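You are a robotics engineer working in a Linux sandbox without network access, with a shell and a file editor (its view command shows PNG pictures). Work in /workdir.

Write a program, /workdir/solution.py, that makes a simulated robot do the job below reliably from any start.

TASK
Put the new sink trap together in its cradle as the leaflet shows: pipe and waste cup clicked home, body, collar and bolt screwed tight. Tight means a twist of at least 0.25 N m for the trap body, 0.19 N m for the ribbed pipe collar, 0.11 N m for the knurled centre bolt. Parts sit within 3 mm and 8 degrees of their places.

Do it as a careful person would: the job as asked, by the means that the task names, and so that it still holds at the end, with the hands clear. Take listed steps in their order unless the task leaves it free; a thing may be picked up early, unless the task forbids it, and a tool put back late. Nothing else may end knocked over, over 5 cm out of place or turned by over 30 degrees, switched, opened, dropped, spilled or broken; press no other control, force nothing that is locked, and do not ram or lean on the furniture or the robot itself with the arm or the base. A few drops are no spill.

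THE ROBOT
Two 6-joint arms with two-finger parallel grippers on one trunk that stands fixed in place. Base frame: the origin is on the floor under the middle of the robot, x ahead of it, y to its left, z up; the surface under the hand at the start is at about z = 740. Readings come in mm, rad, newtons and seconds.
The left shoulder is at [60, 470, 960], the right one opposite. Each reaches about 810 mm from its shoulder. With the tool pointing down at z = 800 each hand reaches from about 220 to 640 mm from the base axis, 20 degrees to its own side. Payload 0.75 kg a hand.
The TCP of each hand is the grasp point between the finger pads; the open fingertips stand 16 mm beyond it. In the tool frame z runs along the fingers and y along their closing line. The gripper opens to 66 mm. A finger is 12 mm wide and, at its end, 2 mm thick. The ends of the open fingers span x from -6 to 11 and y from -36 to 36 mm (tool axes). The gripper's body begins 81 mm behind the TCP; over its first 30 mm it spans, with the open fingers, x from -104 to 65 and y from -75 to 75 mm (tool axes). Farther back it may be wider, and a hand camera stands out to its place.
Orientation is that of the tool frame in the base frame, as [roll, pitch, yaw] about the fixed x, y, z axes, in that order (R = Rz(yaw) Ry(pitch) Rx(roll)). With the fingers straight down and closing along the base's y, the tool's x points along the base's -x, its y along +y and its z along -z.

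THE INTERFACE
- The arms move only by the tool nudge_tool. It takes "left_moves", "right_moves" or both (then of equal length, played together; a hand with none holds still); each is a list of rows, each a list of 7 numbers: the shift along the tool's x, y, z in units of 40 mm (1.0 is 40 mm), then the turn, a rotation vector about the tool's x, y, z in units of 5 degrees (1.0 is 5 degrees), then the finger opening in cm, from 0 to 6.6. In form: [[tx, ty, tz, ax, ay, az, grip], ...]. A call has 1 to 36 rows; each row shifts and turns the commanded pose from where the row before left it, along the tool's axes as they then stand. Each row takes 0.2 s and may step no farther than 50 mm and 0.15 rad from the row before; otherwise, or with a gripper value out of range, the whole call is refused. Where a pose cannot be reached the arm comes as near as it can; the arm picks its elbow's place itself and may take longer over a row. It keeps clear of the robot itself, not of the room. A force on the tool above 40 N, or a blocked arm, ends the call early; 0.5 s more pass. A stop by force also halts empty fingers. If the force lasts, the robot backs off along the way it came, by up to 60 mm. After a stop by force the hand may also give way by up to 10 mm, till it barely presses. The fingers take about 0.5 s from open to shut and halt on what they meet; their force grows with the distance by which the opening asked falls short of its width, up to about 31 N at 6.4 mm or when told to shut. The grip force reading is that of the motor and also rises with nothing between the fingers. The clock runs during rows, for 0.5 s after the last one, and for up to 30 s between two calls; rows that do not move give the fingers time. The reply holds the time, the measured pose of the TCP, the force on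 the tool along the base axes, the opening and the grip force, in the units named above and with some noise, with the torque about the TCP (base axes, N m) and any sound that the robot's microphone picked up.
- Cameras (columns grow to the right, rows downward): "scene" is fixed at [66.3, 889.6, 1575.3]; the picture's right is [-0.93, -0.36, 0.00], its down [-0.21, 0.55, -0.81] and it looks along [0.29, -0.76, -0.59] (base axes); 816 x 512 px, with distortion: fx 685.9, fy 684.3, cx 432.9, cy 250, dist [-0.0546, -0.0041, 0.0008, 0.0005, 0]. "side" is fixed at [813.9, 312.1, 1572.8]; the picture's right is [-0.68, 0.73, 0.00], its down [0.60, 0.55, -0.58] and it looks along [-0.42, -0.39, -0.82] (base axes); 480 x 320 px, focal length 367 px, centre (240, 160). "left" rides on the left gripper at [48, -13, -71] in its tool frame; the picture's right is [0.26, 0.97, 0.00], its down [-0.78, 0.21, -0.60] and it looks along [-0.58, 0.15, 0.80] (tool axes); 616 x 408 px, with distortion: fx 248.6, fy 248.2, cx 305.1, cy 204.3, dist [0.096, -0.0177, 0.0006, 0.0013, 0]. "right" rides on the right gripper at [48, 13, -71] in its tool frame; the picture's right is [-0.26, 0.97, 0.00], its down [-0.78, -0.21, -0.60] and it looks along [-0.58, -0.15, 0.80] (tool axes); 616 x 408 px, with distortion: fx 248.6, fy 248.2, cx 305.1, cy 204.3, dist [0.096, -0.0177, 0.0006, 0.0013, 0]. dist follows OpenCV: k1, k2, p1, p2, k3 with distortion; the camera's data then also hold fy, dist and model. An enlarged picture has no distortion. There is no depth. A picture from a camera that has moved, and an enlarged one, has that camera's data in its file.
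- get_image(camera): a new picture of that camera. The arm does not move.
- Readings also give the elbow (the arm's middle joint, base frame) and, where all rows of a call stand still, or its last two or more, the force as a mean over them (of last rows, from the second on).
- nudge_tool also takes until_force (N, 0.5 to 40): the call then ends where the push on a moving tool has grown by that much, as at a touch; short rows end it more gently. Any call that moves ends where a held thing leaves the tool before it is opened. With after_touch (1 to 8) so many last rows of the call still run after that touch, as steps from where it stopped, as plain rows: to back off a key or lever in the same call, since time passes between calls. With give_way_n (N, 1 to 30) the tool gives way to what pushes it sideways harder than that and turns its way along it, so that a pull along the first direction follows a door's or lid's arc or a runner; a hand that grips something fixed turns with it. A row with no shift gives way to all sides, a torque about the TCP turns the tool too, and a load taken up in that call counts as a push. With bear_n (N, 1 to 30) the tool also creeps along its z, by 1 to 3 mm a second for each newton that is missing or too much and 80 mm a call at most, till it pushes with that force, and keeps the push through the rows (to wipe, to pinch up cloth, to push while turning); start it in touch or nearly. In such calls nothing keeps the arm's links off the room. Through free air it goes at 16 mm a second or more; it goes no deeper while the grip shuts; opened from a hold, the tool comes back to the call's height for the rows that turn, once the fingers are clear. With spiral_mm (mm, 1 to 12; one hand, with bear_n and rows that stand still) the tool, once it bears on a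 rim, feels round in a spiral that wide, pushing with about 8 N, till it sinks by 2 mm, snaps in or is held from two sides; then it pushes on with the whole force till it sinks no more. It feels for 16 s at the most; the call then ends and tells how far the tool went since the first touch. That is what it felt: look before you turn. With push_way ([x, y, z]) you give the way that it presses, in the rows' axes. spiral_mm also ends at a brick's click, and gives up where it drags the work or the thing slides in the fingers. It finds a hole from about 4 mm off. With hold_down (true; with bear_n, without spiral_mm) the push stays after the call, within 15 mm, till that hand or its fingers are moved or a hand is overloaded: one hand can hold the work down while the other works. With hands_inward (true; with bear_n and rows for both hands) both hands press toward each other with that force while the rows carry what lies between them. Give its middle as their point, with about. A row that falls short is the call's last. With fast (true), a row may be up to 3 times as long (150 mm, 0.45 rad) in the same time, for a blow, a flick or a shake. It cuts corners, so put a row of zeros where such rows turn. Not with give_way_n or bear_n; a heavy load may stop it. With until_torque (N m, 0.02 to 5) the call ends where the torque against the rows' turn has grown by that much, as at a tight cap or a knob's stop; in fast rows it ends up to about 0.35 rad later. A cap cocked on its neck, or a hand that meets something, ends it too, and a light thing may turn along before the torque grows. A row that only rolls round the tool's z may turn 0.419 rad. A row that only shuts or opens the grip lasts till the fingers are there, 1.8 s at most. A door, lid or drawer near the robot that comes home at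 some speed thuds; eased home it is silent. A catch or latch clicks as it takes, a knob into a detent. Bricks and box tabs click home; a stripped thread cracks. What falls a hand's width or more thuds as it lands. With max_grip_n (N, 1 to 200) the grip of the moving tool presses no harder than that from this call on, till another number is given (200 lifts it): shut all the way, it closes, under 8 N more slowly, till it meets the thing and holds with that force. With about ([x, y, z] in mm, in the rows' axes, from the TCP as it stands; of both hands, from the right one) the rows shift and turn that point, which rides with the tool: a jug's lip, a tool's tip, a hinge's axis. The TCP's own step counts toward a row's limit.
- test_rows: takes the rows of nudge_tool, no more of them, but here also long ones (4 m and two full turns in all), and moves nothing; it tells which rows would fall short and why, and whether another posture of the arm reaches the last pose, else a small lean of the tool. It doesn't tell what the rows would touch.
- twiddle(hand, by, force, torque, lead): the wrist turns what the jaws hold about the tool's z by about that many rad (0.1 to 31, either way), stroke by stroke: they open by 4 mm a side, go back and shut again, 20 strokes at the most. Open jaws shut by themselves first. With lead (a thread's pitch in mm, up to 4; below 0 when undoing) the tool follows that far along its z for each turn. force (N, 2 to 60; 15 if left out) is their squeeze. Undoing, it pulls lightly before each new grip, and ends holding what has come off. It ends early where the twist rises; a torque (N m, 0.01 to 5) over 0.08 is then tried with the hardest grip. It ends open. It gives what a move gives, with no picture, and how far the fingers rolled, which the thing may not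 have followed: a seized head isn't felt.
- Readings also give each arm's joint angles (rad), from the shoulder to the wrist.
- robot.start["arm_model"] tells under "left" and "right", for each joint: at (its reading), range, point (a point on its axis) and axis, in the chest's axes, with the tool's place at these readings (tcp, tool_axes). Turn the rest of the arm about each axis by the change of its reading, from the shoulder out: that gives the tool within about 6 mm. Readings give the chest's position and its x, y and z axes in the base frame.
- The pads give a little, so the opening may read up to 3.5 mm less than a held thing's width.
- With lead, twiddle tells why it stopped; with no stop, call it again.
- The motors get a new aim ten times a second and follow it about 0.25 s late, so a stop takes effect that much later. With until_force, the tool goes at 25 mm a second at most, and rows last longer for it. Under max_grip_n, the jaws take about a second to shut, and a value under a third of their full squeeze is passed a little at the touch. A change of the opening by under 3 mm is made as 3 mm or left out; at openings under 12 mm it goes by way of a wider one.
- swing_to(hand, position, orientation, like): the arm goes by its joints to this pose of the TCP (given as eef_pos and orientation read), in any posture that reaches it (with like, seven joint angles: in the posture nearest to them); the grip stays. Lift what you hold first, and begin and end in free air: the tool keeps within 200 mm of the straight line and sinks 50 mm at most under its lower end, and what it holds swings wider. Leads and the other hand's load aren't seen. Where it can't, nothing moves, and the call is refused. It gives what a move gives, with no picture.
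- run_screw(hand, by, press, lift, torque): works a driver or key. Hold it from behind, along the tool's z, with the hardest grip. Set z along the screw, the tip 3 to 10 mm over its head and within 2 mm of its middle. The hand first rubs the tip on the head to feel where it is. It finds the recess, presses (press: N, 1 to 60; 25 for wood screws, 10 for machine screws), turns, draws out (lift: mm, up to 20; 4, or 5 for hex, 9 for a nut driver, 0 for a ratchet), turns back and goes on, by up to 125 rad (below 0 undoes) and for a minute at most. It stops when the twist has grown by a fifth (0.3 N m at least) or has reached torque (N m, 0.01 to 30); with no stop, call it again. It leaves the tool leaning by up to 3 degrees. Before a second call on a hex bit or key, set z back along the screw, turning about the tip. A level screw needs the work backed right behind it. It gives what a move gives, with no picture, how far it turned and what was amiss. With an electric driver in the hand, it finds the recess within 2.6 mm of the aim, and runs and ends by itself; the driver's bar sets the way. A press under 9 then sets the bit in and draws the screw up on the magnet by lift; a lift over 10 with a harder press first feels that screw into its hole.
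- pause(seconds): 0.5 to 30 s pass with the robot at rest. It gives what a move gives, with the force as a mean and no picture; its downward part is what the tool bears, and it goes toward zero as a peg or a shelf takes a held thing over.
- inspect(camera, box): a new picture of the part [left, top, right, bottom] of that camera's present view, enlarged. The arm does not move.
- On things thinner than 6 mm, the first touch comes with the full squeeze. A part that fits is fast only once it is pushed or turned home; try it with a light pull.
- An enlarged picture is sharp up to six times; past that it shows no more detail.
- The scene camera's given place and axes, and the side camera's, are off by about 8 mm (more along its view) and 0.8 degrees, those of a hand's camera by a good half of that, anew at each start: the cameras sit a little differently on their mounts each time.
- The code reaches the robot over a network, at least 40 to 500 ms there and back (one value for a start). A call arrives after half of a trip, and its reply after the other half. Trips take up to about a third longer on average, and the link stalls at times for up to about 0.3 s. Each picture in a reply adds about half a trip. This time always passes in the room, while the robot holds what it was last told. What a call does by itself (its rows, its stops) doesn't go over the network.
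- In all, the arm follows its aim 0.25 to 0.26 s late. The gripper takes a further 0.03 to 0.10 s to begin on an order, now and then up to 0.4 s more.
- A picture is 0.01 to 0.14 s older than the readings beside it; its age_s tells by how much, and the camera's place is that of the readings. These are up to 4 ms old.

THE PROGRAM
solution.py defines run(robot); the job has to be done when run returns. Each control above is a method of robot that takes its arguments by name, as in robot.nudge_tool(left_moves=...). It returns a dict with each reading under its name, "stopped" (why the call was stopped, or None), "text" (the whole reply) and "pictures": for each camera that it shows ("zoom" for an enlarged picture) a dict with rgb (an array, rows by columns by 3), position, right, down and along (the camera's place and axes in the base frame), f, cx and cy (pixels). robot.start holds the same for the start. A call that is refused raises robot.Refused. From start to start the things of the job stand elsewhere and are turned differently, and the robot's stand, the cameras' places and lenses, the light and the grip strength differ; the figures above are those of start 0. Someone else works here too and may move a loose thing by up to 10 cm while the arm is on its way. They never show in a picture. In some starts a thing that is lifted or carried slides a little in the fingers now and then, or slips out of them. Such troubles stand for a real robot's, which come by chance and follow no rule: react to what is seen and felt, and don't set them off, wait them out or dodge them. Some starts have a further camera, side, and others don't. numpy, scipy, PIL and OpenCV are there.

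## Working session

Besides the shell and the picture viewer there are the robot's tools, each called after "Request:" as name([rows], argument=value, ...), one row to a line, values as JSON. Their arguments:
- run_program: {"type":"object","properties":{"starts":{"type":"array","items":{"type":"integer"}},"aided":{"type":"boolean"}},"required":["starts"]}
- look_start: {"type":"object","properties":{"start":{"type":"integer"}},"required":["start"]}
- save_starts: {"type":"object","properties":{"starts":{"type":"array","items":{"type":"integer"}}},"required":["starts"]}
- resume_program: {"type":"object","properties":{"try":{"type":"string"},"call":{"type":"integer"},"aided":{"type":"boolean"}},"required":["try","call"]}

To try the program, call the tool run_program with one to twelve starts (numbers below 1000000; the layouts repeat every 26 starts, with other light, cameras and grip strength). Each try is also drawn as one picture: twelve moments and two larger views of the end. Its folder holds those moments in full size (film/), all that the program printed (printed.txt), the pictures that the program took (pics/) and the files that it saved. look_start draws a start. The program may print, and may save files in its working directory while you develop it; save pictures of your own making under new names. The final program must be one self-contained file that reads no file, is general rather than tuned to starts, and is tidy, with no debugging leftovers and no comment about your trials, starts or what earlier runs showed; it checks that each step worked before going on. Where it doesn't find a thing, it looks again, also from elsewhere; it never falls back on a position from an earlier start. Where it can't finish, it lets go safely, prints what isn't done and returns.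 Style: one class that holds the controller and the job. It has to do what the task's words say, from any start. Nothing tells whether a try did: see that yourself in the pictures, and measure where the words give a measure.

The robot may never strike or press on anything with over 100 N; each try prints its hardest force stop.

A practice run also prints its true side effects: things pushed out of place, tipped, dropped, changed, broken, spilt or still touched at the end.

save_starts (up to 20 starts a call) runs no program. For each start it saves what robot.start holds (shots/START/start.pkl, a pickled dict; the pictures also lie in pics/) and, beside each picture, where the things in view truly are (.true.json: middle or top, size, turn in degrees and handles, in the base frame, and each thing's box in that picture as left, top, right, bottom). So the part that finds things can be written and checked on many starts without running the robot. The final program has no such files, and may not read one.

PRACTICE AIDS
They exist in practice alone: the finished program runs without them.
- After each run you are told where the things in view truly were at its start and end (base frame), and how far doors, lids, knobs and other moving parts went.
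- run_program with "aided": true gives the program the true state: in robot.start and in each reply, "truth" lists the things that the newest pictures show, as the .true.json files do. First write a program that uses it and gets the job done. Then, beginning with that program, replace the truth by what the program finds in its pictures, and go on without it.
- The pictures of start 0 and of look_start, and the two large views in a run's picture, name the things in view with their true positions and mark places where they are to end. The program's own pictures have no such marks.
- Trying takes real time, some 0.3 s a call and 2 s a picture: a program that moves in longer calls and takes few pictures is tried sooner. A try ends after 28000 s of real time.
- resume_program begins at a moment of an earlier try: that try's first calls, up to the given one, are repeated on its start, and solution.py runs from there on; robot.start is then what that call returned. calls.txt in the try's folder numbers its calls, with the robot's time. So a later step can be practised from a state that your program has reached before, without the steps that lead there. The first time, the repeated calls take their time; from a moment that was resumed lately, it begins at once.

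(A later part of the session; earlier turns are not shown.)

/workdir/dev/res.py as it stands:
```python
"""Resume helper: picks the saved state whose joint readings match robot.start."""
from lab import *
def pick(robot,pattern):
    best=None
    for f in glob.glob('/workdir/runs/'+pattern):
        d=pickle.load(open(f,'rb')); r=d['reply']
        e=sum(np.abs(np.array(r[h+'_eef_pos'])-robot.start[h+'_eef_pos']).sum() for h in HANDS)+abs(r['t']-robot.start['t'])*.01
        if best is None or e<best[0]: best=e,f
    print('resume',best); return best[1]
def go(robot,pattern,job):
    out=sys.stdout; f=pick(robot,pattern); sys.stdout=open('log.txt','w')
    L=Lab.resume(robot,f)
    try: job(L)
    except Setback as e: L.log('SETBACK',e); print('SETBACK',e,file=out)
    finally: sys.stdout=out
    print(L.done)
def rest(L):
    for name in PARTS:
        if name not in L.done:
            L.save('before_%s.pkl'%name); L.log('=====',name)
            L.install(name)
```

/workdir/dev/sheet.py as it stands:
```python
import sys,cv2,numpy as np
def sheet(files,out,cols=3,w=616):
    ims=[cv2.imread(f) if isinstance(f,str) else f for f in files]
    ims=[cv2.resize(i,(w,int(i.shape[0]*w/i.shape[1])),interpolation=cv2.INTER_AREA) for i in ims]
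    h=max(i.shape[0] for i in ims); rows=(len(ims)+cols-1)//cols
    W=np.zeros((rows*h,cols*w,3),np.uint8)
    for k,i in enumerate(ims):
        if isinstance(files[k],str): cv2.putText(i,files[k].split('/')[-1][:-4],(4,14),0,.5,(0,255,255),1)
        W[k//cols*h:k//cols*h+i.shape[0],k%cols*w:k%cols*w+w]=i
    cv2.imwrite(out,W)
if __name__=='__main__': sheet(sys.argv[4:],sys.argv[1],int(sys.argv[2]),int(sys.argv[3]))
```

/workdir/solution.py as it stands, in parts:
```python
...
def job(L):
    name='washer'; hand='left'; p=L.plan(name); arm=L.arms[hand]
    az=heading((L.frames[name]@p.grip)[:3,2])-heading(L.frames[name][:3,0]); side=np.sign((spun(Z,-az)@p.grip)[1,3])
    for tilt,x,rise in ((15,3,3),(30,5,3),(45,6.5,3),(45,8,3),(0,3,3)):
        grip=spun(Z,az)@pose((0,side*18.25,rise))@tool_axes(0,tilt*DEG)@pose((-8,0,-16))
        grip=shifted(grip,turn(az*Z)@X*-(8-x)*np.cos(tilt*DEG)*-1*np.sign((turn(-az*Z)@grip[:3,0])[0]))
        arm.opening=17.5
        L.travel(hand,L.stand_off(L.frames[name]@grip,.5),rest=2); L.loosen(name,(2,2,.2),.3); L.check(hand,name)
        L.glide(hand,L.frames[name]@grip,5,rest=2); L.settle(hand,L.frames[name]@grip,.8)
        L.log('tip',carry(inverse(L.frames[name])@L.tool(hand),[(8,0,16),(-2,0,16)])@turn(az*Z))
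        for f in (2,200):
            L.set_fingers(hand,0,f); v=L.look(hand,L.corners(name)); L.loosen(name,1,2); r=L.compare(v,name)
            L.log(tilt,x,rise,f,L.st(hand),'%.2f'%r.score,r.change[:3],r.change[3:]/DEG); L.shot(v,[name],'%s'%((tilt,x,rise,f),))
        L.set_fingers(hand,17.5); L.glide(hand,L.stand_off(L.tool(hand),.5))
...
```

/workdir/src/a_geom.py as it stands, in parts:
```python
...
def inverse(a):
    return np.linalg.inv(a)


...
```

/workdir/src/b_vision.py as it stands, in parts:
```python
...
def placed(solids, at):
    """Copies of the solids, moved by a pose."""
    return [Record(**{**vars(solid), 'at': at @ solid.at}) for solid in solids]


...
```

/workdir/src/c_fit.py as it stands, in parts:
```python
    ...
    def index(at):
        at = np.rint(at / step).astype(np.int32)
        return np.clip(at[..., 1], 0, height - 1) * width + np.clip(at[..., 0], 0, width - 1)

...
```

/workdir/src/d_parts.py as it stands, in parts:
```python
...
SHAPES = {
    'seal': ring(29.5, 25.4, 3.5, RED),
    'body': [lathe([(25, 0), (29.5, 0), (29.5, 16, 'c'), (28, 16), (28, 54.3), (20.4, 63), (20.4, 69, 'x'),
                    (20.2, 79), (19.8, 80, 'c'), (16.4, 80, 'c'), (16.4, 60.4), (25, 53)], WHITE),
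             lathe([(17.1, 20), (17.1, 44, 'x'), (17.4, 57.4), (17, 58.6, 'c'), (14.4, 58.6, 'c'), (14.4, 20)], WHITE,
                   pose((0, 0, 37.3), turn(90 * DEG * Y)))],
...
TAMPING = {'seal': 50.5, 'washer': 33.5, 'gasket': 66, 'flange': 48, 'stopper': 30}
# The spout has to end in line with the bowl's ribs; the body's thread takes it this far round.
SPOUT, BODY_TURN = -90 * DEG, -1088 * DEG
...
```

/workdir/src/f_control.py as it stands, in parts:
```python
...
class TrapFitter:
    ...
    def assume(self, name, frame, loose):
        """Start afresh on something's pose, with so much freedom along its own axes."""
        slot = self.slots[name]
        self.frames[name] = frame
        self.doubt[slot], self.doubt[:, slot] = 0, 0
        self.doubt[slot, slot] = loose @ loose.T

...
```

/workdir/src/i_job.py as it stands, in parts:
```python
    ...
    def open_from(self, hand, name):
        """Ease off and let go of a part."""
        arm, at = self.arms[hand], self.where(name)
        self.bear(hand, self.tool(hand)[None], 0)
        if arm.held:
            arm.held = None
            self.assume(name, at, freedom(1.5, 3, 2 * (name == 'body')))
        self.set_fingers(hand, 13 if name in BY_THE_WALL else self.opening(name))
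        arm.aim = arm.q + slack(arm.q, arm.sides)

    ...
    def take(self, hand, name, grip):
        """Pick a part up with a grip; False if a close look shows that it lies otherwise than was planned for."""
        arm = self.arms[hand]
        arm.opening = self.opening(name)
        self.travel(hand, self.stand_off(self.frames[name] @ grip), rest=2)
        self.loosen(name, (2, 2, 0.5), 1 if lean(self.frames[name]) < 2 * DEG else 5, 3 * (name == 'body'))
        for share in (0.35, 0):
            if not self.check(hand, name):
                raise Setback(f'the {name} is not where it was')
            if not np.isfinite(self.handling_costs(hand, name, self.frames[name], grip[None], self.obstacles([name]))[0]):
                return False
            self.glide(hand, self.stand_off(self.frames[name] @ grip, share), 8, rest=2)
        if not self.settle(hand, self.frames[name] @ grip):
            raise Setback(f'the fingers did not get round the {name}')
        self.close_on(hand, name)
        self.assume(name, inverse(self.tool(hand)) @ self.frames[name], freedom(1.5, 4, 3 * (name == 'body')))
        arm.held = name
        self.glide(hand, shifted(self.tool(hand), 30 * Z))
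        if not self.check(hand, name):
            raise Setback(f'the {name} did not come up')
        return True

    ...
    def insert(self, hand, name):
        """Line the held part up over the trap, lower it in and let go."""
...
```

View /tmp/s.jpg

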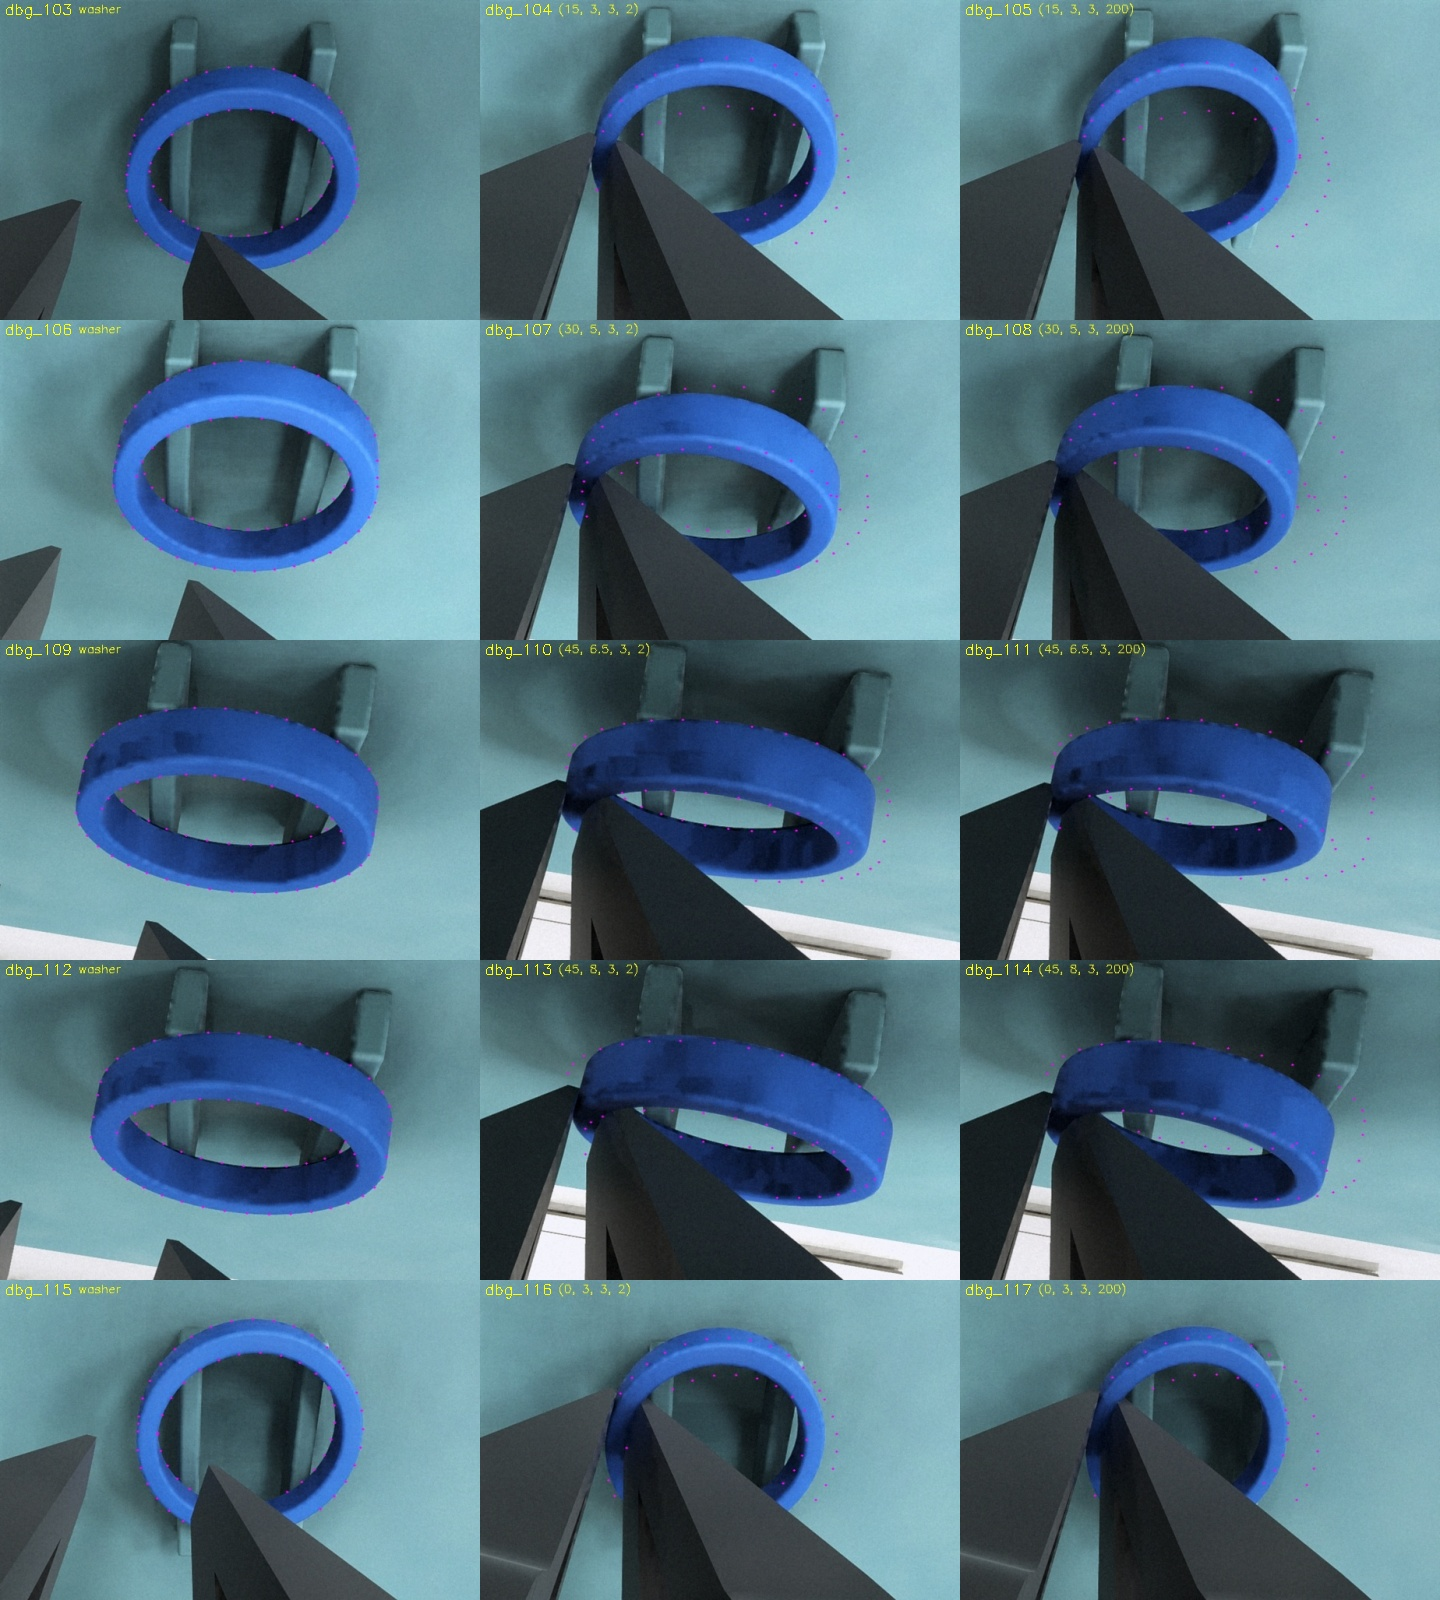

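```bash
cd /workdir; sed -i 's/for tilt,x,rise in .*/for tilt,x,rise in ((15,8,0),(15,5,-3),(30,8,-2),(30,8,1)):/; s/for f in (2,200)/for f in (200,)/' solution.py; cat src/b_vision.py | sed -n 1,175p
```

```text
# ---------------------------------------------------------------- solids and their outlines

def lathe(section, colour, at=np.eye(4)):
    """A solid of revolution. The section runs counter-clockwise through (radius, height, marks);
    'c' marks a crease that shows as an edge, 'x' a face after it whose outline is not to be trusted."""
    corners = np.array([c[:2] for c in section], float)
    marks = [c[2] if len(c) > 2 else '' for c in section]
    sides = np.roll(corners, -1, 0) - corners
    middle = np.array([0, (corners[:, 1].min() + corners[:, 1].max()) / 2])
    return Record(corners=corners, sides=sides, normals=unit(sides[:, ::-1] * (1, -1)), planes=None,
                  crease=np.array(['c' in m for m in marks]), plain=np.array(['x' not in m for m in marks]),
                  middle=middle[1] * Z, radius=norm(corners - middle).max(), at=at, colour=colour, hides=True)


def prism(bottom, top, colour, skip=(), hides=True):
    """A convex solid between two polygons; skip names the edges ('bottom', 'top', 'side') that don't show."""
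    bottom, top = np.array(bottom, float), np.array(top, float)
    n, middle = len(bottom), (bottom.mean(0) + top.mean(0)) / 2
    faces = [(bottom[i], bottom[(i + 1) % n], top[i]) for i in range(n)] + [bottom[:3], top[:3]]
    normals = unit(np.array([np.cross(b - a, c - a) for a, b, c in faces]))
    normals *= np.sign([normal @ (face[0] - middle) for normal, face in zip(normals, faces)])[:, None]
    edges = [edge for i in range(n) for name, *edge in (('bottom', bottom[i], bottom[(i + 1) % n], i, n),
                                                        ('top', top[i], top[(i + 1) % n], i, n + 1),
                                                        ('side', bottom[i], top[i], i, (i - 1) % n))
             if name not in skip]
    return Record(normals=normals, planes=np.array([normal @ face[0] for normal, face in zip(normals, faces)]),
                  edges=edges, middle=middle, radius=norm(np.r_[bottom, top] - middle).max(),
                  at=np.eye(4), colour=colour, hides=hides)


def subdivide(counts):
    """For lines cut into so many pieces each: every piece's line and the share of it at its middle."""
    which = np.repeat(np.arange(len(counts)), counts)
    return which, (np.arange(len(which)) - (np.cumsum(counts) - counts)[which] + 0.5) / counts[which]


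def prism_outline(solid, eye, spacing):
    """Points, tangents and outward normals of a prism's contour, in its own frame, and that they are contour."""
    if not solid.edges:
        return np.zeros((0, 10))
    a, b, first, second = map(np.array, zip(*solid.edges))
    facing = solid.normals @ eye > solid.planes
    i, share = subdivide((norm(b - a) / spacing + 2).astype(int) * (facing[first] != facing[second]))
    return np.c_[a[i] + share[:, None] * (b - a)[i], unit(b - a)[i],
                 unit(solid.normals[first] + solid.normals[second])[i], np.ones(len(i))]


def lathe_outline(solid, eye, spacing):
    """Points, tangents and outward normals of a lathe's edges, in its own frame, and whether they are contour."""
    away, bearing = np.hypot(*eye[:2]) + 1e-6, heading(eye)
    r, z = solid.corners.T
    after, before = solid.normals, np.roll(solid.normals, 1, 0)
    shown = (r > 0) & (solid.crease | (solid.plain & np.roll(solid.plain, 1)))
    i, share = subdivide((2 * np.pi * r / spacing + 6).astype(int) * shown)
    angle = 2 * np.pi * share
    front = [n[i, 0] * (away * np.cos(angle) - r[i]) + n[i, 1] * (eye[2] - z[i]) > 0 for n in (before, after)]
    contour = (front[0] != front[1]) & (before[:, 0] * after[:, 1] > before[:, 1] * after[:, 0])[i]
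    keep = contour | (front[0] & front[1] & solid.crease[i])
    i, angle, contour = i[keep], angle[keep] + bearing, contour[keep]
    c, s, out = np.cos(angle), np.sin(angle), unit(before + after)[i]
    rows = [np.stack([r[i] * c, r[i] * s, z[i], -s, c, 0 * c, out[:, 0] * c, out[:, 0] * s, out[:, 1], contour], 1)]
    cosine = (r - after[:, 1] * (eye[2] - z) / np.maximum(after[:, 0], 0.05)) / away
    shown = solid.plain & (after[:, 0] > 0.05) & (np.abs(cosine) < 1)
    i, share = subdivide((norm(solid.sides) / spacing + 0.5).astype(int) * shown)
    flat = np.stack([solid.corners[i] + share[:, None] * solid.sides[i], unit(solid.sides)[i], after[i]], 1)
    for side in (1, -1):
        angle = bearing + side * np.arccos(cosine[i])[:, None]
        vectors = np.stack([flat[..., 0] * np.cos(angle), flat[..., 0] * np.sin(angle), flat[..., 1]], -1)
        rows.append(np.c_[vectors.reshape(-1, 9), np.ones(len(i))])
    return np.concatenate(rows)


def blocked(solid, points, eye):
    """Which of the points the solid hides from the eye, all in the solid's frame."""
    rays = eye - points
    with np.errstate(divide='ignore', invalid='ignore'):
        if solid.planes is not None:
            slope = rays @ solid.normals.T
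            cut = (solid.planes - points @ solid.normals.T) / slope
            enter = np.where(slope < 0, cut, 0).max(1, initial=0)
            return enter < np.where(slope > 0, cut, 1).min(1, initial=1)
        rise = np.where(np.abs(solid.sides[:, 1]) < 1e-3, 1e-3, solid.sides[:, 1])
        taper, height = solid.sides[:, 0] / rise, points[:, 2:] - solid.corners[:, 1]
        r, growth = solid.corners[:, 0] + taper * height, taper * rays[:, 2:]
        a = (rays[:, :2] ** 2).sum(1)[:, None] - growth ** 2
        b = (rays[:, :2] * points[:, :2]).sum(1)[:, None] - r * growth
        root = np.sqrt(b * b - a * ((points[:, :2] ** 2).sum(1)[:, None] - r * r))
        hit = np.zeros(len(points), bool)
        for t in ((root - b) / a, (-root - b) / a):
            share = (height + t * rays[:, 2:]) / rise
            hit |= ((t > 0) & (t < 1) & (share >= 0) & (share <= 1)).any(1)
    return hit


def in_sight(points, eye, solids):
    """Which of the points none of the solids hides from the eye."""
    free = np.ones(len(points), bool)
    if len(solids) and len(points):
        middles = np.array([carry(solid.at, solid.middle) for solid in solids]) - eye
        radii = np.array([solid.radius for solid in solids])
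        radii *= [solid.hides for solid in solids]
        along = unit(points - eye) @ middles.T
        near = ((middles ** 2).sum(1) - along ** 2 < radii ** 2) & (along - radii < norm(points - eye)[:, None])
        for k in np.flatnonzero(near.any(0)):
            chosen, back = near[:, k] & free, inverse(solids[k].at)
            free[chosen] = ~blocked(solids[k], carry(back, points[chosen]), carry(back, eye))
    return free


def placed(solids, at):
    """Copies of the solids, moved by a pose."""
    return [Record(**{**vars(solid), 'at': at @ solid.at}) for solid in solids]


def outline(solids, view, apart, others=(), border=3):
    """The edge points, so many pixels or mm apart, that the view should show of the solids, with the others in the way."""
    eye, rows = view.pose[:3, 3], []
    for solid in solids:
        spacing = apart * max(0.6, pixel_size(view, carry(solid.at, solid.middle)))
        part = (lathe_outline if solid.planes is None else prism_outline)(solid, carry(inverse(solid.at), eye), spacing)
        vectors = (part[:, :9].reshape(-1, 3) @ solid.at[:3, :3].T).reshape(-1, 9)
        vectors[:, :3] += solid.at[:3, 3]
        rows.append(np.c_[vectors, part[:, 9], np.full(len(part), solid.colour)])
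    rows = np.concatenate(rows)
    rows = rows[in_sight(rows[:, :3] + 0.1 * rows[:, 6:9], eye, solids)]
    whole = len(rows)
    rows = rows[in_picture(view, rows[:, :3], border)]
    rows = rows[in_sight(rows[:, :3] + 0.7 * rows[:, 6:9], eye, others)]
    points = rows[:, :3]
    pixels, ahead, outside = project(view, np.array([points, points + 0.1 * rows[:, 3:6], points + 0.1 * rows[:, 6:9]]))
    across = unit(ahead - pixels)[:, ::-1] * (1, -1)
    across *= np.where(((outside - pixels) * across).sum(1) < 0, -1, 1)[:, None]
    return Record(points=points, pixels=pixels, across=across, contour=rows[:, 9] > 0,
                  colours=rows[:, 10].astype(int), whole=whole)


# ---------------------------------------------------------------- pictures

WHITE, STEEL, RED, BLUE, BLACK, BRASS, TEAL, CHROME = range(8)


def white_balance(picture):
    """Gains that make the pale things in a picture neutral."""
    rgb = np.asarray(picture['rgb'])[..., :3].reshape(-1, 3)
    darkest = rgb.min(1)
    return (200 / np.maximum(np.median(rgb[darkest >= np.percentile(darkest, 80)], 0), 60)).astype(np.float32)


def make_view(picture, gains):
    axes = Rotation.from_matrix(np.c_[picture['right'], picture['down'], picture['along']]).as_matrix()
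    given = pose(picture['position'], axes)
    lens = np.zeros(5) if picture.get('dist') is None else np.asarray(picture['dist'], float)
    return Record(given=given, pose=given, focal=np.array([picture['f'], picture.get('fy') or picture['f']]),
                  centre=np.array([picture['cx'], picture['cy']]) - 0.5, lens=lens,
                  rgb=np.asarray(picture['rgb'])[..., :3] * gains, cache={},
                  size=np.array(np.shape(picture['rgb'])[1::-1]))


def project(view, points):
    local = carry(inverse(view.pose), points)
    flat = np.clip(local[..., :2] / np.maximum(local[..., 2:], 1e-3), -20, 20)
    if view.lens.any():
        k1, k2, p1, p2, k3 = view.lens
        x, y = flat[..., 0], flat[..., 1]
        r2 = np.minimum(x * x + y * y, 3.0)
        gain = 1 + r2 * (k1 + r2 * (k2 + r2 * k3))
        flat = np.stack([x * gain + 2 * p1 * x * y + p2 * (r2 + 2 * x * x),
                         y * gain + p1 * (r2 + 2 * y * y) + 2 * p2 * x * y], -1)
    return flat * view.focal + view.centre


def in_picture(view, points, border=0):
    pixels = project(view, points)
```

Request:
resume_program(try="050_start10", call=247)

```text
start 10: the program ran to its end; ended at 425 s after 55 calls; force stops 0; side effects: none; picture: runs/054_start10/film.png
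truly, at the start (base frame, mm): red bowl seal middle [400.0, 235.0, 761.0], turned -90.0 degrees; blue pipe washer middle [535.0, 255.0, 762.0], turned -90.0 degrees; black waste gasket middle [395.0, -80.0, 761.0], turned -90.0 degrees; waste flange middle [445.0, -233.0, 757.0], turned 144.0 degrees; domed stopper middle [604.0, 139.0, 761.0], turned -177.0 degrees; trap body middle [334.0, 380.0, 790.0], turned 3.0 degrees; tail pipe middle [620.0, 258.0, 797.0], turned 10.0 degrees; ribbed pipe collar middle [407.0, 139.0, 761.0], turned -26.0 degrees; waste cup middle [324.0, 52.0, 773.0], turned 164.0 degrees; knurled centre bolt middle [587.0, 7.0, 770.0], turned -99.0 degrees; trap bowl middle [525.0, 95.0, 778.0], turned -90.0 degrees; teal trap board middle [480.0, 95.0, 755.0], turned -90.0 degrees
truly, at the end (base frame, mm): red bowl seal middle [524.0, 93.0, 792.0], turned -27.0 degrees; blue pipe washer middle [541.0, 259.0, 762.0], turned -99.0 degrees; black waste gasket middle [395.0, -82.0, 761.0], turned -90.0 degrees; waste flange middle [445.0, -235.0, 757.0], turned 144.0 degrees; domed stopper middle [604.0, 137.0, 761.0], turned -177.0 degrees; trap body middle [525.0, 78.0, 834.0], turned -86.0 degrees; tail pipe middle [524.0, 93.0, 872.0], turned -15.0 degrees; ribbed pipe collar middle [407.0, 137.0, 761.0], turned -26.0 degrees; waste cup middle [324.0, 50.0, 773.0], turned 164.0 degrees; knurled centre bolt middle [587.0, 5.0, 770.0], turned -99.0 degrees; trap bowl middle [524.0, 93.0, 778.0], turned -90.0 degrees; teal trap board middle [480.0, 93.0, 755.0], turned -90.0 degrees; leaflet middle [819.0, 118.0, 873.0], turned -91.0 degrees
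resume (np.float64(1.606000000000001), '/workdir/runs/050_start10/before_washer.pkl')
['seal', 'body', 'pipe']
```

```bash
cd /workdir; grep -v "see\|settle" runs/054_start10/log.txt | cut -c1-200; python dev/sheet.py /tmp/s.jpg 4 390 runs/054_start10/dbg*.jpg
```

```text
 247   366 plan washer () {} left 2.4 t15
 252   375 tip [[ -0.23 -18.91  -0.48]
 [  9.43 -18.97   2.14]]
 254   376 15 8 0 200 gap 2.7 gf 33 F [-3.8, 1.8, 2.2] Tz -0.01 tcp [  9.7 139.8  27.8] 0.15 [ 1.27 -1.67  2.07] [ 0.18  0.38 -0.01]
 268   390 tip [[ -1.19 -18.    -1.44]
 [  8.37 -18.     1.51]]
 270   391 15 5 -3 200 gap 3.0 gf 32 F [4.0, 2.7, 16.1] Tz -0.01 tcp [ 11.5 143.5  25.8] 0.31 [ 0.94 -1.51  0.04] [-1.11  0.07 -0.01]
 284   408 tip [[  0.35 -17.74  -1.71]
 [  8.98 -17.72   3.33]]
 286   409 30 8 -2 200 gap 4.5 gf 33 F [-2.9, 4.5, 2.7] Tz 0.02 tcp [ 11.9 147.2  25.6] 0.32 [ 2.38 -0.3   0.43] [-1.91  0.42 -0.01]
 298   422 tip [[ -0.   -18.33   1.04]
 [  8.61 -18.36   6.12]]
 300   423 30 8 1 200 gap 2.7 gf 32 F [0.0, -0.2, 3.0] Tz -0.06 tcp [ 10.6 146.6  27.9] 0.25 [ 0.46 -3.91 -0.27] [ 0.18 -0.61 -0.02]
```

View /tmp/s.jpg

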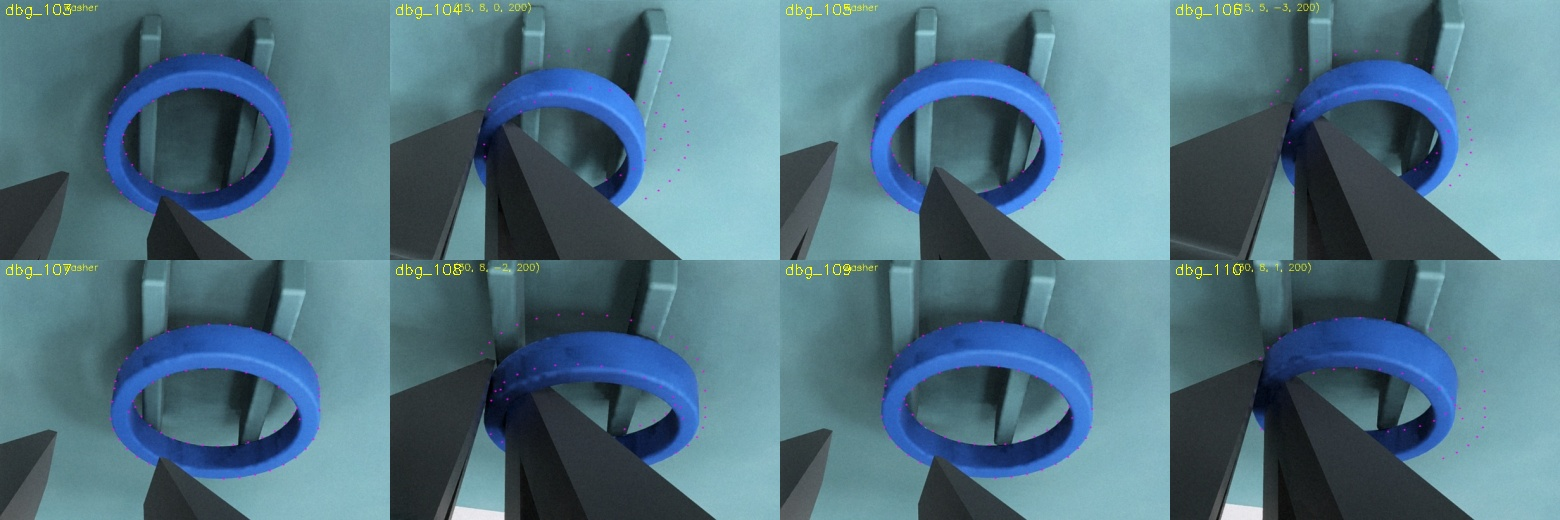

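```bash
cd /workdir; cat > dev/ed.py <<'E'
def sub(f,a,b):
    f=f if f.startswith('/') else '/workdir/'+f
    t=open(f).read(); assert t.count(a)==1,(f,a,t.count(a)); open(f,'w').write(t.replace(a,b))
def swap(f,start,end,new):
    f=f if f.startswith('/') else '/workdir/'+f
    t=open(f).read(); a=t.index(start); b=t.index(end,a+1) if end else len(t); open(f,'w').write(t[:a]+new+t[b:])
E
python - <<'E'
import sys; sys.path.insert(0,'dev')
from ed import *
sub('src/i_job.py',"""        arm.held = name
        self.glide""","""        arm.held = name
        if name == 'washer':
            self.solids[name] = placed(SHAPES[name], inverse(self.frames[name]) @ SQUASHED @ self.frames[name])
        self.glide""")
sub('src/i_job.py',"""            arm.held = None
            self.assume(name, at,""","""            arm.held, self.solids[name] = None, SHAPES[name]
            self.assume(name, at,""")
sub('src/d_parts.py',"# The spout has","# The soft washer is narrower along the fingers' closing line while it is held.\nSQUASHED = np.diag((1, 0.855, 1, 1))\n# The spout has")
E
cat > solution.py <<'E'
import sys; sys.path.insert(0,'/workdir/dev')
from res import *
def run(robot): go(robot,'050_*/before_washer.pkl',rest)
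E
```

```text
(no output)
```

Request:
resume_program(try="050_start10", call=247)

```text
start 10: the program ran to its end; ended at 754 s after 272 calls; force stops 0; side effects: trap flange is still touched; picture: runs/055_start10/film.png
truly, at the start (base frame, mm): red bowl seal middle [400.0, 235.0, 761.0], turned -90.0 degrees; blue pipe washer middle [535.0, 255.0, 762.0], turned -90.0 degrees; black waste gasket middle [395.0, -80.0, 761.0], turned -90.0 degrees; waste flange middle [445.0, -233.0, 757.0], turned 144.0 degrees; domed stopper middle [604.0, 139.0, 761.0], turned -177.0 degrees; trap body middle [334.0, 380.0, 790.0], turned 3.0 degrees; tail pipe middle [620.0, 258.0, 797.0], turned 10.0 degrees; ribbed pipe collar middle [407.0, 139.0, 761.0], turned -26.0 degrees; waste cup middle [324.0, 52.0, 773.0], turned 164.0 degrees; knurled centre bolt middle [587.0, 7.0, 770.0], turned -99.0 degrees; trap bowl middle [525.0, 95.0, 778.0], turned -90.0 degrees; teal trap board middle [480.0, 95.0, 755.0], turned -90.0 degrees
truly, at the end (base frame, mm): red bowl seal middle [525.0, 95.0, 792.0], turned -26.0 degrees; blue pipe washer middle [524.0, 95.0, 877.0], turned -128.0 degrees; black waste gasket middle [524.0, 94.0, 948.0], turned -56.0 degrees; waste flange middle [444.0, -234.0, 787.0], turned 144.0 degrees; domed stopper middle [604.0, 139.0, 761.0], turned -177.0 degrees; trap body middle [525.0, 80.0, 834.0], turned -87.0 degrees; tail pipe middle [525.0, 95.0, 872.0], turned -16.0 degrees; ribbed pipe collar middle [525.0, 95.0, 874.0], turned 24.0 degrees; waste cup middle [525.0, 95.0, 925.0], turned -142.0 degrees; knurled centre bolt middle [587.0, 7.0, 770.0], turned -99.0 degrees; trap bowl middle [525.0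, 95.0, 778.0], turned -90.0 degrees; teal trap board middle [480.0, 95.0, 755.0], turned -90.0 degrees; leaflet middle [819.0, 118.0, 873.0], turned -91.0 degrees
resume (np.float64(1.606000000000001), '/workdir/runs/050_start10/before_washer.pkl')
SETBACK the flange did not come up
['seal', 'body', 'pipe', 'washer', 'collar', 'cup', 'gasket']
```

```bash
cd /workdir; cut -c1-220 runs/055_start10/log.txt
```

```text
 247   366 ===== washer
 247   366 plan washer (False,) {} left 2.4 t15
 249   371   see washer left 0.74 n170 st0.6 at [ 11.  159.4   9.2] tilt [-0.4 -0.2]  #103
 251   373   see washer left 0.75 n142 st1.2 at [ 11.  159.4   9.3] tilt [-0.5 -0.2]  #104
 253   376   settle True 1.6/-0.0 [-0.1 -0.5  0.2] 0.2deg
 254   377   shut left washer gap 1.5 gf 33 F [-3.3, 1.3, 4.7] Tz 0.01 tcp [ 10.2 140.1  30.2]
 256   379   see washer left 0.78 n102 st3.5 at [ 13.3 159.9  35.5] tilt [ 0.9 -1. ]  #105
 259   385   see trap left 0.75 n442 st3.7 at [-0.7 -0.8  0. ] tilt [-0.1 -0.3] yaw 0.6 #106
 259   385   see washer left 0.86 n102 st0.3 at [ -3.6  -0.8 193.8] tilt [ 0.3 -0.1]  #107
 260   385   see trap right 0.70 n333 st1.1 at [-0.7 -0.8  0. ] tilt [-0.2 -0.1] yaw 0.6 #108
 260   385   see washer right 0.85 n95 st5.1 at [ -4.2  -0.3 194.7] tilt [ 0.8 -0.2]  #109
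 262   388   see trap right 0.70 n314 st0.5 at [-0.7 -0.7 -0. ] tilt [-0.2 -0.1] yaw 0.7 #110
 262   388   see washer right 0.90 n99 st1.2 at [ -0.   -2.7 179. ] tilt [ 0.2 -0.2]  #111
 270   395   lower gate 0.0: 2.0/13.4 1.4/8.4 0.1/6.4 1.6/5.4 1.2/2.7 0.7/2.3 1.0/2.3 1.2/2.0 -> 0.2/-0.2 F [-4.4, 3.6, 2.0] gap 1.5
 270   395   open left washer at [ -1.3  -1.  165.4] gap 1.5 gf 33 F [-4.4, 3.6, 2.0] Tz -0.01 tcp [-14.7 -13.5 187.5]
 274   399   see trap right 0.71 n235 st0.4 at [-0.6 -0.7 -0. ] tilt [-0.2 -0.1] yaw 0.7 #112
 275   399   see trap left 0.73 n415 st1.7 at [-0.8 -0.8 -0. ] tilt [-0.2 -0.1] yaw 0.7 #113
 275   399   see washer right 0.84 n53 st0.1 at [ -0.7  -0.7 124. ] tilt [-0.5 -0.5]  #114
 275   399   see washer left 0.73 n89 st1.4 at [ -0.7  -0.6 124. ] tilt [-0.3 -0.6]  #115
 275   399 join washer [124.02   0.74   0.01]
 275   399 ===== collar
 275   399 plan collar (False,) {} left 2.3 t15
 277   404   see collar left 0.80 n291 st3.7 at [-118.4   44.9    1.6] tilt [-0.2  0.3]  #116
 279   407   see collar left 0.75 n287 st2.5 at [-118.5   44.8    1.4] tilt [-0.1  0.2]  #117
 283   411   settle True 1.6/0.8 1.6/0.5 1.5/-1.2 [-0.8 -0.5  0.6] 0.3deg
 284   413   shut left collar gap 50.1 gf 33 F [0.4, -0.4, -0.2] Tz 0.00 tcp [-117.6   43.2   24.3]
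 286   414   see collar left 0.75 n278 st0.1 at [-117.9   45.9   30.2] tilt [-0.3 -0.2]  #118
 289   421   see trap left 0.67 n357 st3.4 at [-0.9 -1.2  0.1] tilt [ 0.1 -0.1] yaw 0.7 #119
 289   421   see collar left 0.65 n278 st0.0 at [ -1.8   0.6 192. ] tilt [0.2 0.1]  #120
 290   421   see trap right 0.76 n358 st0.7 at [-0.9 -1.2  0.1] tilt [-0. -0.] yaw 0.7 #121
 290   421   see collar right 0.73 n149 st4.4 at [ -1.8   0.6 191.5] tilt [-0.1 -0.3]  #122
 292   424   see trap right 0.75 n472 st1.9 at [-0.9 -1.2  0.1] tilt [-0.  -0.1] yaw 0.8 #123
 292   424   see collar right 0.70 n149 st0.6 at [ -1.1  -1.9 178.5] tilt [ 0.1 -0.3]  #124
 298   429   lower gate 6.0: 0.4/15.4 0.3/14.4 1.2/12.5 0.7/3.3 1.8/4.3 2.1/2.5 -> 2.0/-0.2 F [5.5, -4.5, 0.4] gap 50.1
 299   429   see trap right 0.81 n381 st1.9 at [-0.9 -1.2  0.2] tilt [-0.  -0.2] yaw 0.8 #125
 299   429   see collar right 0.80 n155 st0.4 at [  0.4  -3.3 162.5] tilt [ 0.4 -0. ]  #126
 306   436   lower gate 99.0: 2.0/22.3 1.1/18.0 1.4/13.6 1.3/7.9 0.4/6.1 0.4/2.9 0.4/1.3 -> 0.2/0.1 F [-0.9, -0.4, 1.4] gap 50.1
 306   436   open left collar at [ -0.8  -1.5 140.2] gap 50.1 gf 33 F [-0.9, -0.4, 1.4] Tz 0.02 tcp [  0.8  -2.  163.6]
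 310   440   see trap right 0.78 n328 st0.7 at [-0.9 -1.3  0.2] tilt [-0.  -0.2] yaw 0.8 #127
 311   440   see trap left 0.69 n389 st0.2 at [-0.9 -1.3  0.2] tilt [-0.1 -0.2] yaw 0.8 #128
 311   440   see collar right 0.68 n149 st0.1 at [ -1.5  -2.7 121.4] tilt [0.2 0.5]  #129
 311   440   see collar left 0.54 n146 st6.1 at [ -1.3  -2.  121.4] tilt [-0.   0.2]  #130
 314   447   see trap left 0.79 n250 st2.7 at [-0.8 -1.2  0.2] tilt [-0.  -0.2] yaw 0.8 #131
 314   447   see collar left 0.73 n142 st0.8 at [ -1.3  -1.9 121.5] tilt [-0.  0.]  #132
 316   451   settle True 1.3/1.6 [ 0.2 -0.5 -0.1] 0.3deg
 317   452   shut left collar gap 50.1 gf 33 F [0.2, -1.3, 4.8] Tz 0.05 tcp [ -1.2  -2.3 142.7]
 319   457   stroke collar 97 z 120.5 yaw -52 gap 50.1 [0.12] twist 0.05
 325   469   stroke collar 97 z 119.7 yaw -149 gap 50.7 [0.1] twist 0.01
 329   475   see trap right 0.82 n196 st13.0 at [-0.9 -1.1  0.2] tilt [-0.  -0.2] yaw 0.6 #133
 329   475   see collar right 0.70 n104 st0.7 at [ -1.   -2.2 119.9] tilt [ 0.2 -0.2]  #134
 332   482   stroke collar 97 z 119.0 yaw 114 gap 51.0 [0.09] twist 0.00
 338   494   stroke collar 97 z 118.2 yaw 16 gap 50.1 [0.09] twist 0.00
 344   507   stroke collar 97 z 117.3 yaw -81 gap 50.7 [0.08] twist -0.01
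 348   512   see trap right 0.83 n182 st3.6 at [-0.7 -1.   0.2] tilt [-0.1 -0.2] yaw 0.6 #135
 348   512   see collar right 0.68 n106 st0.1 at [ -1.   -2.2 117.6] tilt [ 0.2 -0.3]  #136
 351   519   stroke collar 97 z 116.6 yaw -178 gap 51.0 [0.09] twist 0.00
 357   532   stroke collar 97 z 115.8 yaw 84 gap 50.4 [0.05] twist -0.04
 363   544   stroke collar 97 z 115.0 yaw -13 gap 50.4 [0.04] twist -0.04
 367   550   see trap right 0.83 n169 st8.5 at [-0.8 -1.   0.2] tilt [-0.1 -0.2] yaw 0.4 #137
 367   550   see collar right 0.73 n90 st0.1 at [ -1.1  -2.1 115. ] tilt [ 0.3 -0.2]  #138
 370   556   stroke collar 97 z 114.0 yaw -111 gap 50.7 [0.08] twist 0.00
 388   578   stroke collar 97 z 113.2 yaw 152 gap 50.4 [0.09, 0.06, 0.12, 0.04, 0.04, 0.03, 0.05, 0.04, 0.03, 0.07, 0.05, 0.03, 0.1] twist 0.03
 406   601   stroke collar 97 z 112.4 yaw 56 gap 50.4 [0.07, 0.08, 0.07, 0.04, 0.08, 0.06, 0.04, 0.04, 0.1, 0.0, 0.07, 0.15, 0.26] twist 0.19
 410   606   see trap right 0.84 n163 st5.3 at [-0.7 -1.2  0.2] tilt [-0.1 -0.3] yaw 0.3 #139
 410   606   see collar right 0.74 n99 st0.7 at [ -0.8  -2.2 112.3] tilt [ 0.1 -0.1]  #140
 414   612   stroke collar 97 z 112.0 yaw 43 gap 50.7 [0.09, 0.4] twist 0.33
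 418   616   see trap right 0.73 n246 st27.0 at [-0.9 -1.2  0.2] tilt [-0.2 -0.3] yaw 0.1 #141
 419   616   see trap left 0.68 n356 st5.2 at [-0.9 -1.2  0.2] tilt [-0.1 -0.3] yaw 0.0 #142
 419   616   see collar right 0.72 n150 st0.0 at [ -1.2  -2.7 112.6] tilt [ 0.2 -0.2]  #143
 419   616   see collar left 0.49 n110 st0.8 at [ -1.1  -2.2 112.4] tilt [ 0.2 -0.1]  #144
 419   616 join collar [112.23   0.17   0.01]
 419   616 ===== cup
 419   616 plan cup (False,) {} left 3.1 t20
 421   624   see cup left 0.76 n509 st0.9 at [-201.8  -44.    -0.1] tilt [-0.2  0.1]  #145
 423   627   see cup left 0.76 n496 st0.3 at [-201.7  -44.    -0.1] tilt [-0.2  0.1]  #146
 431   635   settle True 0.2/-2.4 1.5/-0.1 1.6/-0.7 0.9/-0.8 1.8/1.4 0.9/1.4 1.1/1.0 [0.9 0.4 0.1] 0.2deg
 432   636   shut left cup gap 56.4 gf 33 F [-0.6, 0.3, 4.8] Tz -0.03 tcp [-201.6  -44.7   44.5]
 434   638   see cup left 0.77 n466 st0.1 at [-200.8  -45.5   28.6] tilt [-0.3  0. ]  #147
 437   647   see trap left 0.71 n276 st2.0 at [-0.9 -1.1  0.3] tilt [-0.  -0.3] yaw -0.0 #148
 437   647   see cup left 0.80 n467 st0.0 at [ -0.6  -0.3 193.5] tilt [ 0.3 -0.5]  #149
 438   647   see trap right 0.72 n356 st1.8 at [-1.  -1.3  0.3] tilt [ 0.  -0.1] yaw -0.0 #150
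 438   647   see cup right 0.68 n283 st1.2 at [ -0.6   0.1 193.8] tilt [ 0.4 -0.5]  #151
 440   650   see trap right 0.70 n355 st3.3 at [-1.  -1.2  0.3] tilt [-0.  -0.2] yaw -0.1 #152
 440   650   see cup right 0.60 n281 st1.5 at [ -1.7  -2.6 177.1] tilt [ 0.1 -0. ]  #153
 451   660   lower gate 6.0: 1.1/13.8 1.2/8.0 0.9/8.1 1.1/8.4 1.6/4.9 0.8/5.4 0.9/4.0 0.8/2.9 0.6/2.7 0.5/2.3 0.5/0.8 -> 0.5/-0.2 F [3.1, -4.5, 0.9] gap 56.4
 452   660   see trap right 0.73 n297 st3.1 at [-0.9 -1.1  0.3] tilt [-0.1 -0.2] yaw -0.3 #154
 452   660   see cup right 0.64 n283 st0.2 at [ -0.6  -1.7 162.9] tilt [-0.1  0.1]  #155
 453   661   lower gate 99.0: 0.5/5.6 -> 0.8/-2.0 F [4.5, -4.1, 0.5] gap 56.4
 453   661   open left cup at [ -1.6  -1.  155.3] gap 56.4 gf 33 F [4.5, -4.1, 0.5] Tz -0.02 tcp [ -1.2  -1.3 200. ]
 457   665   see trap right 0.72 n278 st2.2 at [-0.9 -1.   0.3] tilt [-0.1 -0.3] yaw -0.3 #156
 458   665   see trap left 0.68 n189 st1.3 at [-0.9 -1.   0.3] tilt [-0.1 -0.2] yaw -0.4 #157
 458   665   see cup right 0.65 n447 st0.0 at [ -1.1  -0.7 152.3] tilt [0.2 0. ]  #158
 458   665   see cup left 0.71 n513 st2.8 at [ -1.4  -1.3 152.6] tilt [-0.  -0.1]  #159
 461   670   see trap left 0.73 n118 st0.8 at [-1.  -0.9  0.3] tilt [-0.1 -0.1] yaw -0.4 #160
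 461   670   see cup left 0.71 n519 st0.5 at [ -1.3  -1.3 152.5] tilt [-0.1 -0.1]  #161
 464   674   settle True 3.0/-1.2 0.8/-1.9 [-0.3 -0.7  0.9] 0.4deg
 465   676   shut left cup gap 56.4 gf 34 F [0.9, -0.8, -0.9] Tz -0.01 tcp [ -1.8  -2.  199.1]
 473   684   ! heard: snap
 474   686   press True 18 N gap 56.4 gf 33 F [-2.6, 2.8, 0.5] Tz 0.00 tcp [ -3.8  -0.8 197.7]
 478   690   see trap right 0.73 n284 st5.3 at [-0.8 -1.1  0.3] tilt [-0.2 -0.2] yaw -0.3 #162
 479   690   see trap left 0.63 n138 st4.0 at [-0.6 -1.   0.3] tilt [-0.3 -0.1] yaw -0.2 #163
 479   690   see cup right 0.61 n447 st0.0 at [ -1.2  -1.  150.8] tilt [ 0.2 -0. ]  #164
 479   690   see cup left 0.70 n521 st1.6 at [ -1.2  -1.4 151. ] tilt [ 0.  -0.1]  #165
 479   690 join cup [150.76   0.25   0.01]
 479   690 ===== gasket
 479   690 plan gasket (False,) {} left 2.8 t25
 482   702   see gasket left 0.72 n244 st0.3 at [-130.  -175.9    9.2] tilt [-0.   0.1]  #166
 484   704   see gasket left 0.72 n214 st0.6 at [-130.  -176.     9.2] tilt [-0.1  0.2]  #167
 486   707   settle True 2.5/-0.7 [ 0.7 -0.8 -0.3] 0.4deg
 487   708   shut left gasket gap 2.7 gf 33 F [-2.1, 3.8, 0.4] Tz -0.02 tcp [-156.6 -180.1   27.9]
 489   709   see gasket left 0.79 n153 st0.7 at [-129.9 -178.6   39.1] tilt [-0.7 -0.6]  #168
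 493   723   see trap left 0.72 n588 st3.3 at [-0.9 -1.   0.3] tilt [-0.2 -0.2] yaw -0.1 #169
 493   723   see gasket left 0.83 n154 st0.2 at [ -1.5   1.1 219.4] tilt [0.3 0.2]  #170
 494   723   MISS trap right 0.00 n0 st0.0 at [-0.9 -1.   0.3] tilt [-0.2 -0.2] yaw -0.1 #171
 494   723   MISS gasket right 0.00 n0 st0.0 at [ -1.5   1.1 219.4] tilt [0.3 0.2]  #172
 496   726   MISS trap right 0.00 n0 st0.0 at [-0.9 -1.   0.3] tilt [-0.2 -0.2] yaw -0.1 #173
 496   726   MISS gasket right 0.00 n0 st0.0 at [ -3.1  -2.6 205.3] tilt [-0.1 -0.3]  #174
 502   731   lower gate 0.0: 1.8/6.7 1.1/4.9 1.0/2.6 1.2/-0.8 0.7/-0.7 0.8/-0.3 -> 0.3/-0.1 F [0.7, -0.2, -0.1] gap 2.7
 502   731   open left gasket at [ -1.6  -1.3 198.5] gap 2.7 gf 33 F [0.7, -0.2, -0.1] Tz -0.05 tcp [-21.4 -20.1 217. ]
 506   735   MISS trap right 0.00 n0 st0.0 at [-0.9 -1.   0.3] tilt [-0.2 -0.2] yaw -0.1 #175
 507   735   see trap left 0.73 n492 st2.4 at [-0.9 -0.9  0.3] tilt [-0.2 -0.1] yaw -0.0 #176
 507   735   MISS gasket right 0.00 n0 st0.0 at [ -1.5  -1.4 195.5] tilt [-0.2 -0.1]  #177
 507   735   see gasket left 0.87 n181 st0.0 at [ -1.5  -1.5 195.4] tilt [-0.2 -0. ]  #178
 507   735 join gasket [195.13   0.14   0.  ]
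 507   735 ===== flange
 507   735 plan flange (False,) {} right 4.5 t55
 509   743   see flange right 0.64 n320 st1.5 at [ -79.2 -329.4    0.3] tilt [-0. -0.]  #179
 511   745   see flange right 0.57 n326 st0.8 at [ -79.3 -329.4    0.4] tilt [0. 0.]  #180
 516   750   settle True 1.3/1.2 1.2/0.5 1.8/-0.1 1.5/-0.9 [-0.1 -0.2 -0.3] 0.2deg
 517   752   shut right flange gap 58.5 gf 33 F [-0.7, -0.4, 1.0] Tz 0.04 tcp [ -77.5 -335.7   22.4]
 519   754   MISS flange right 0.38 n311 st7.3 at [ -80.8 -330.5   28.9] tilt [0.3 0.1]  #181
 519   754 SETBACK the flange did not come up
```

```bash
cd /workdir; python dev/sheet.py /tmp/s.jpg 3 520 runs/055_start10/dbg_1{70,72,78,79,80,81}.jpg
```

```text
(no output)
```

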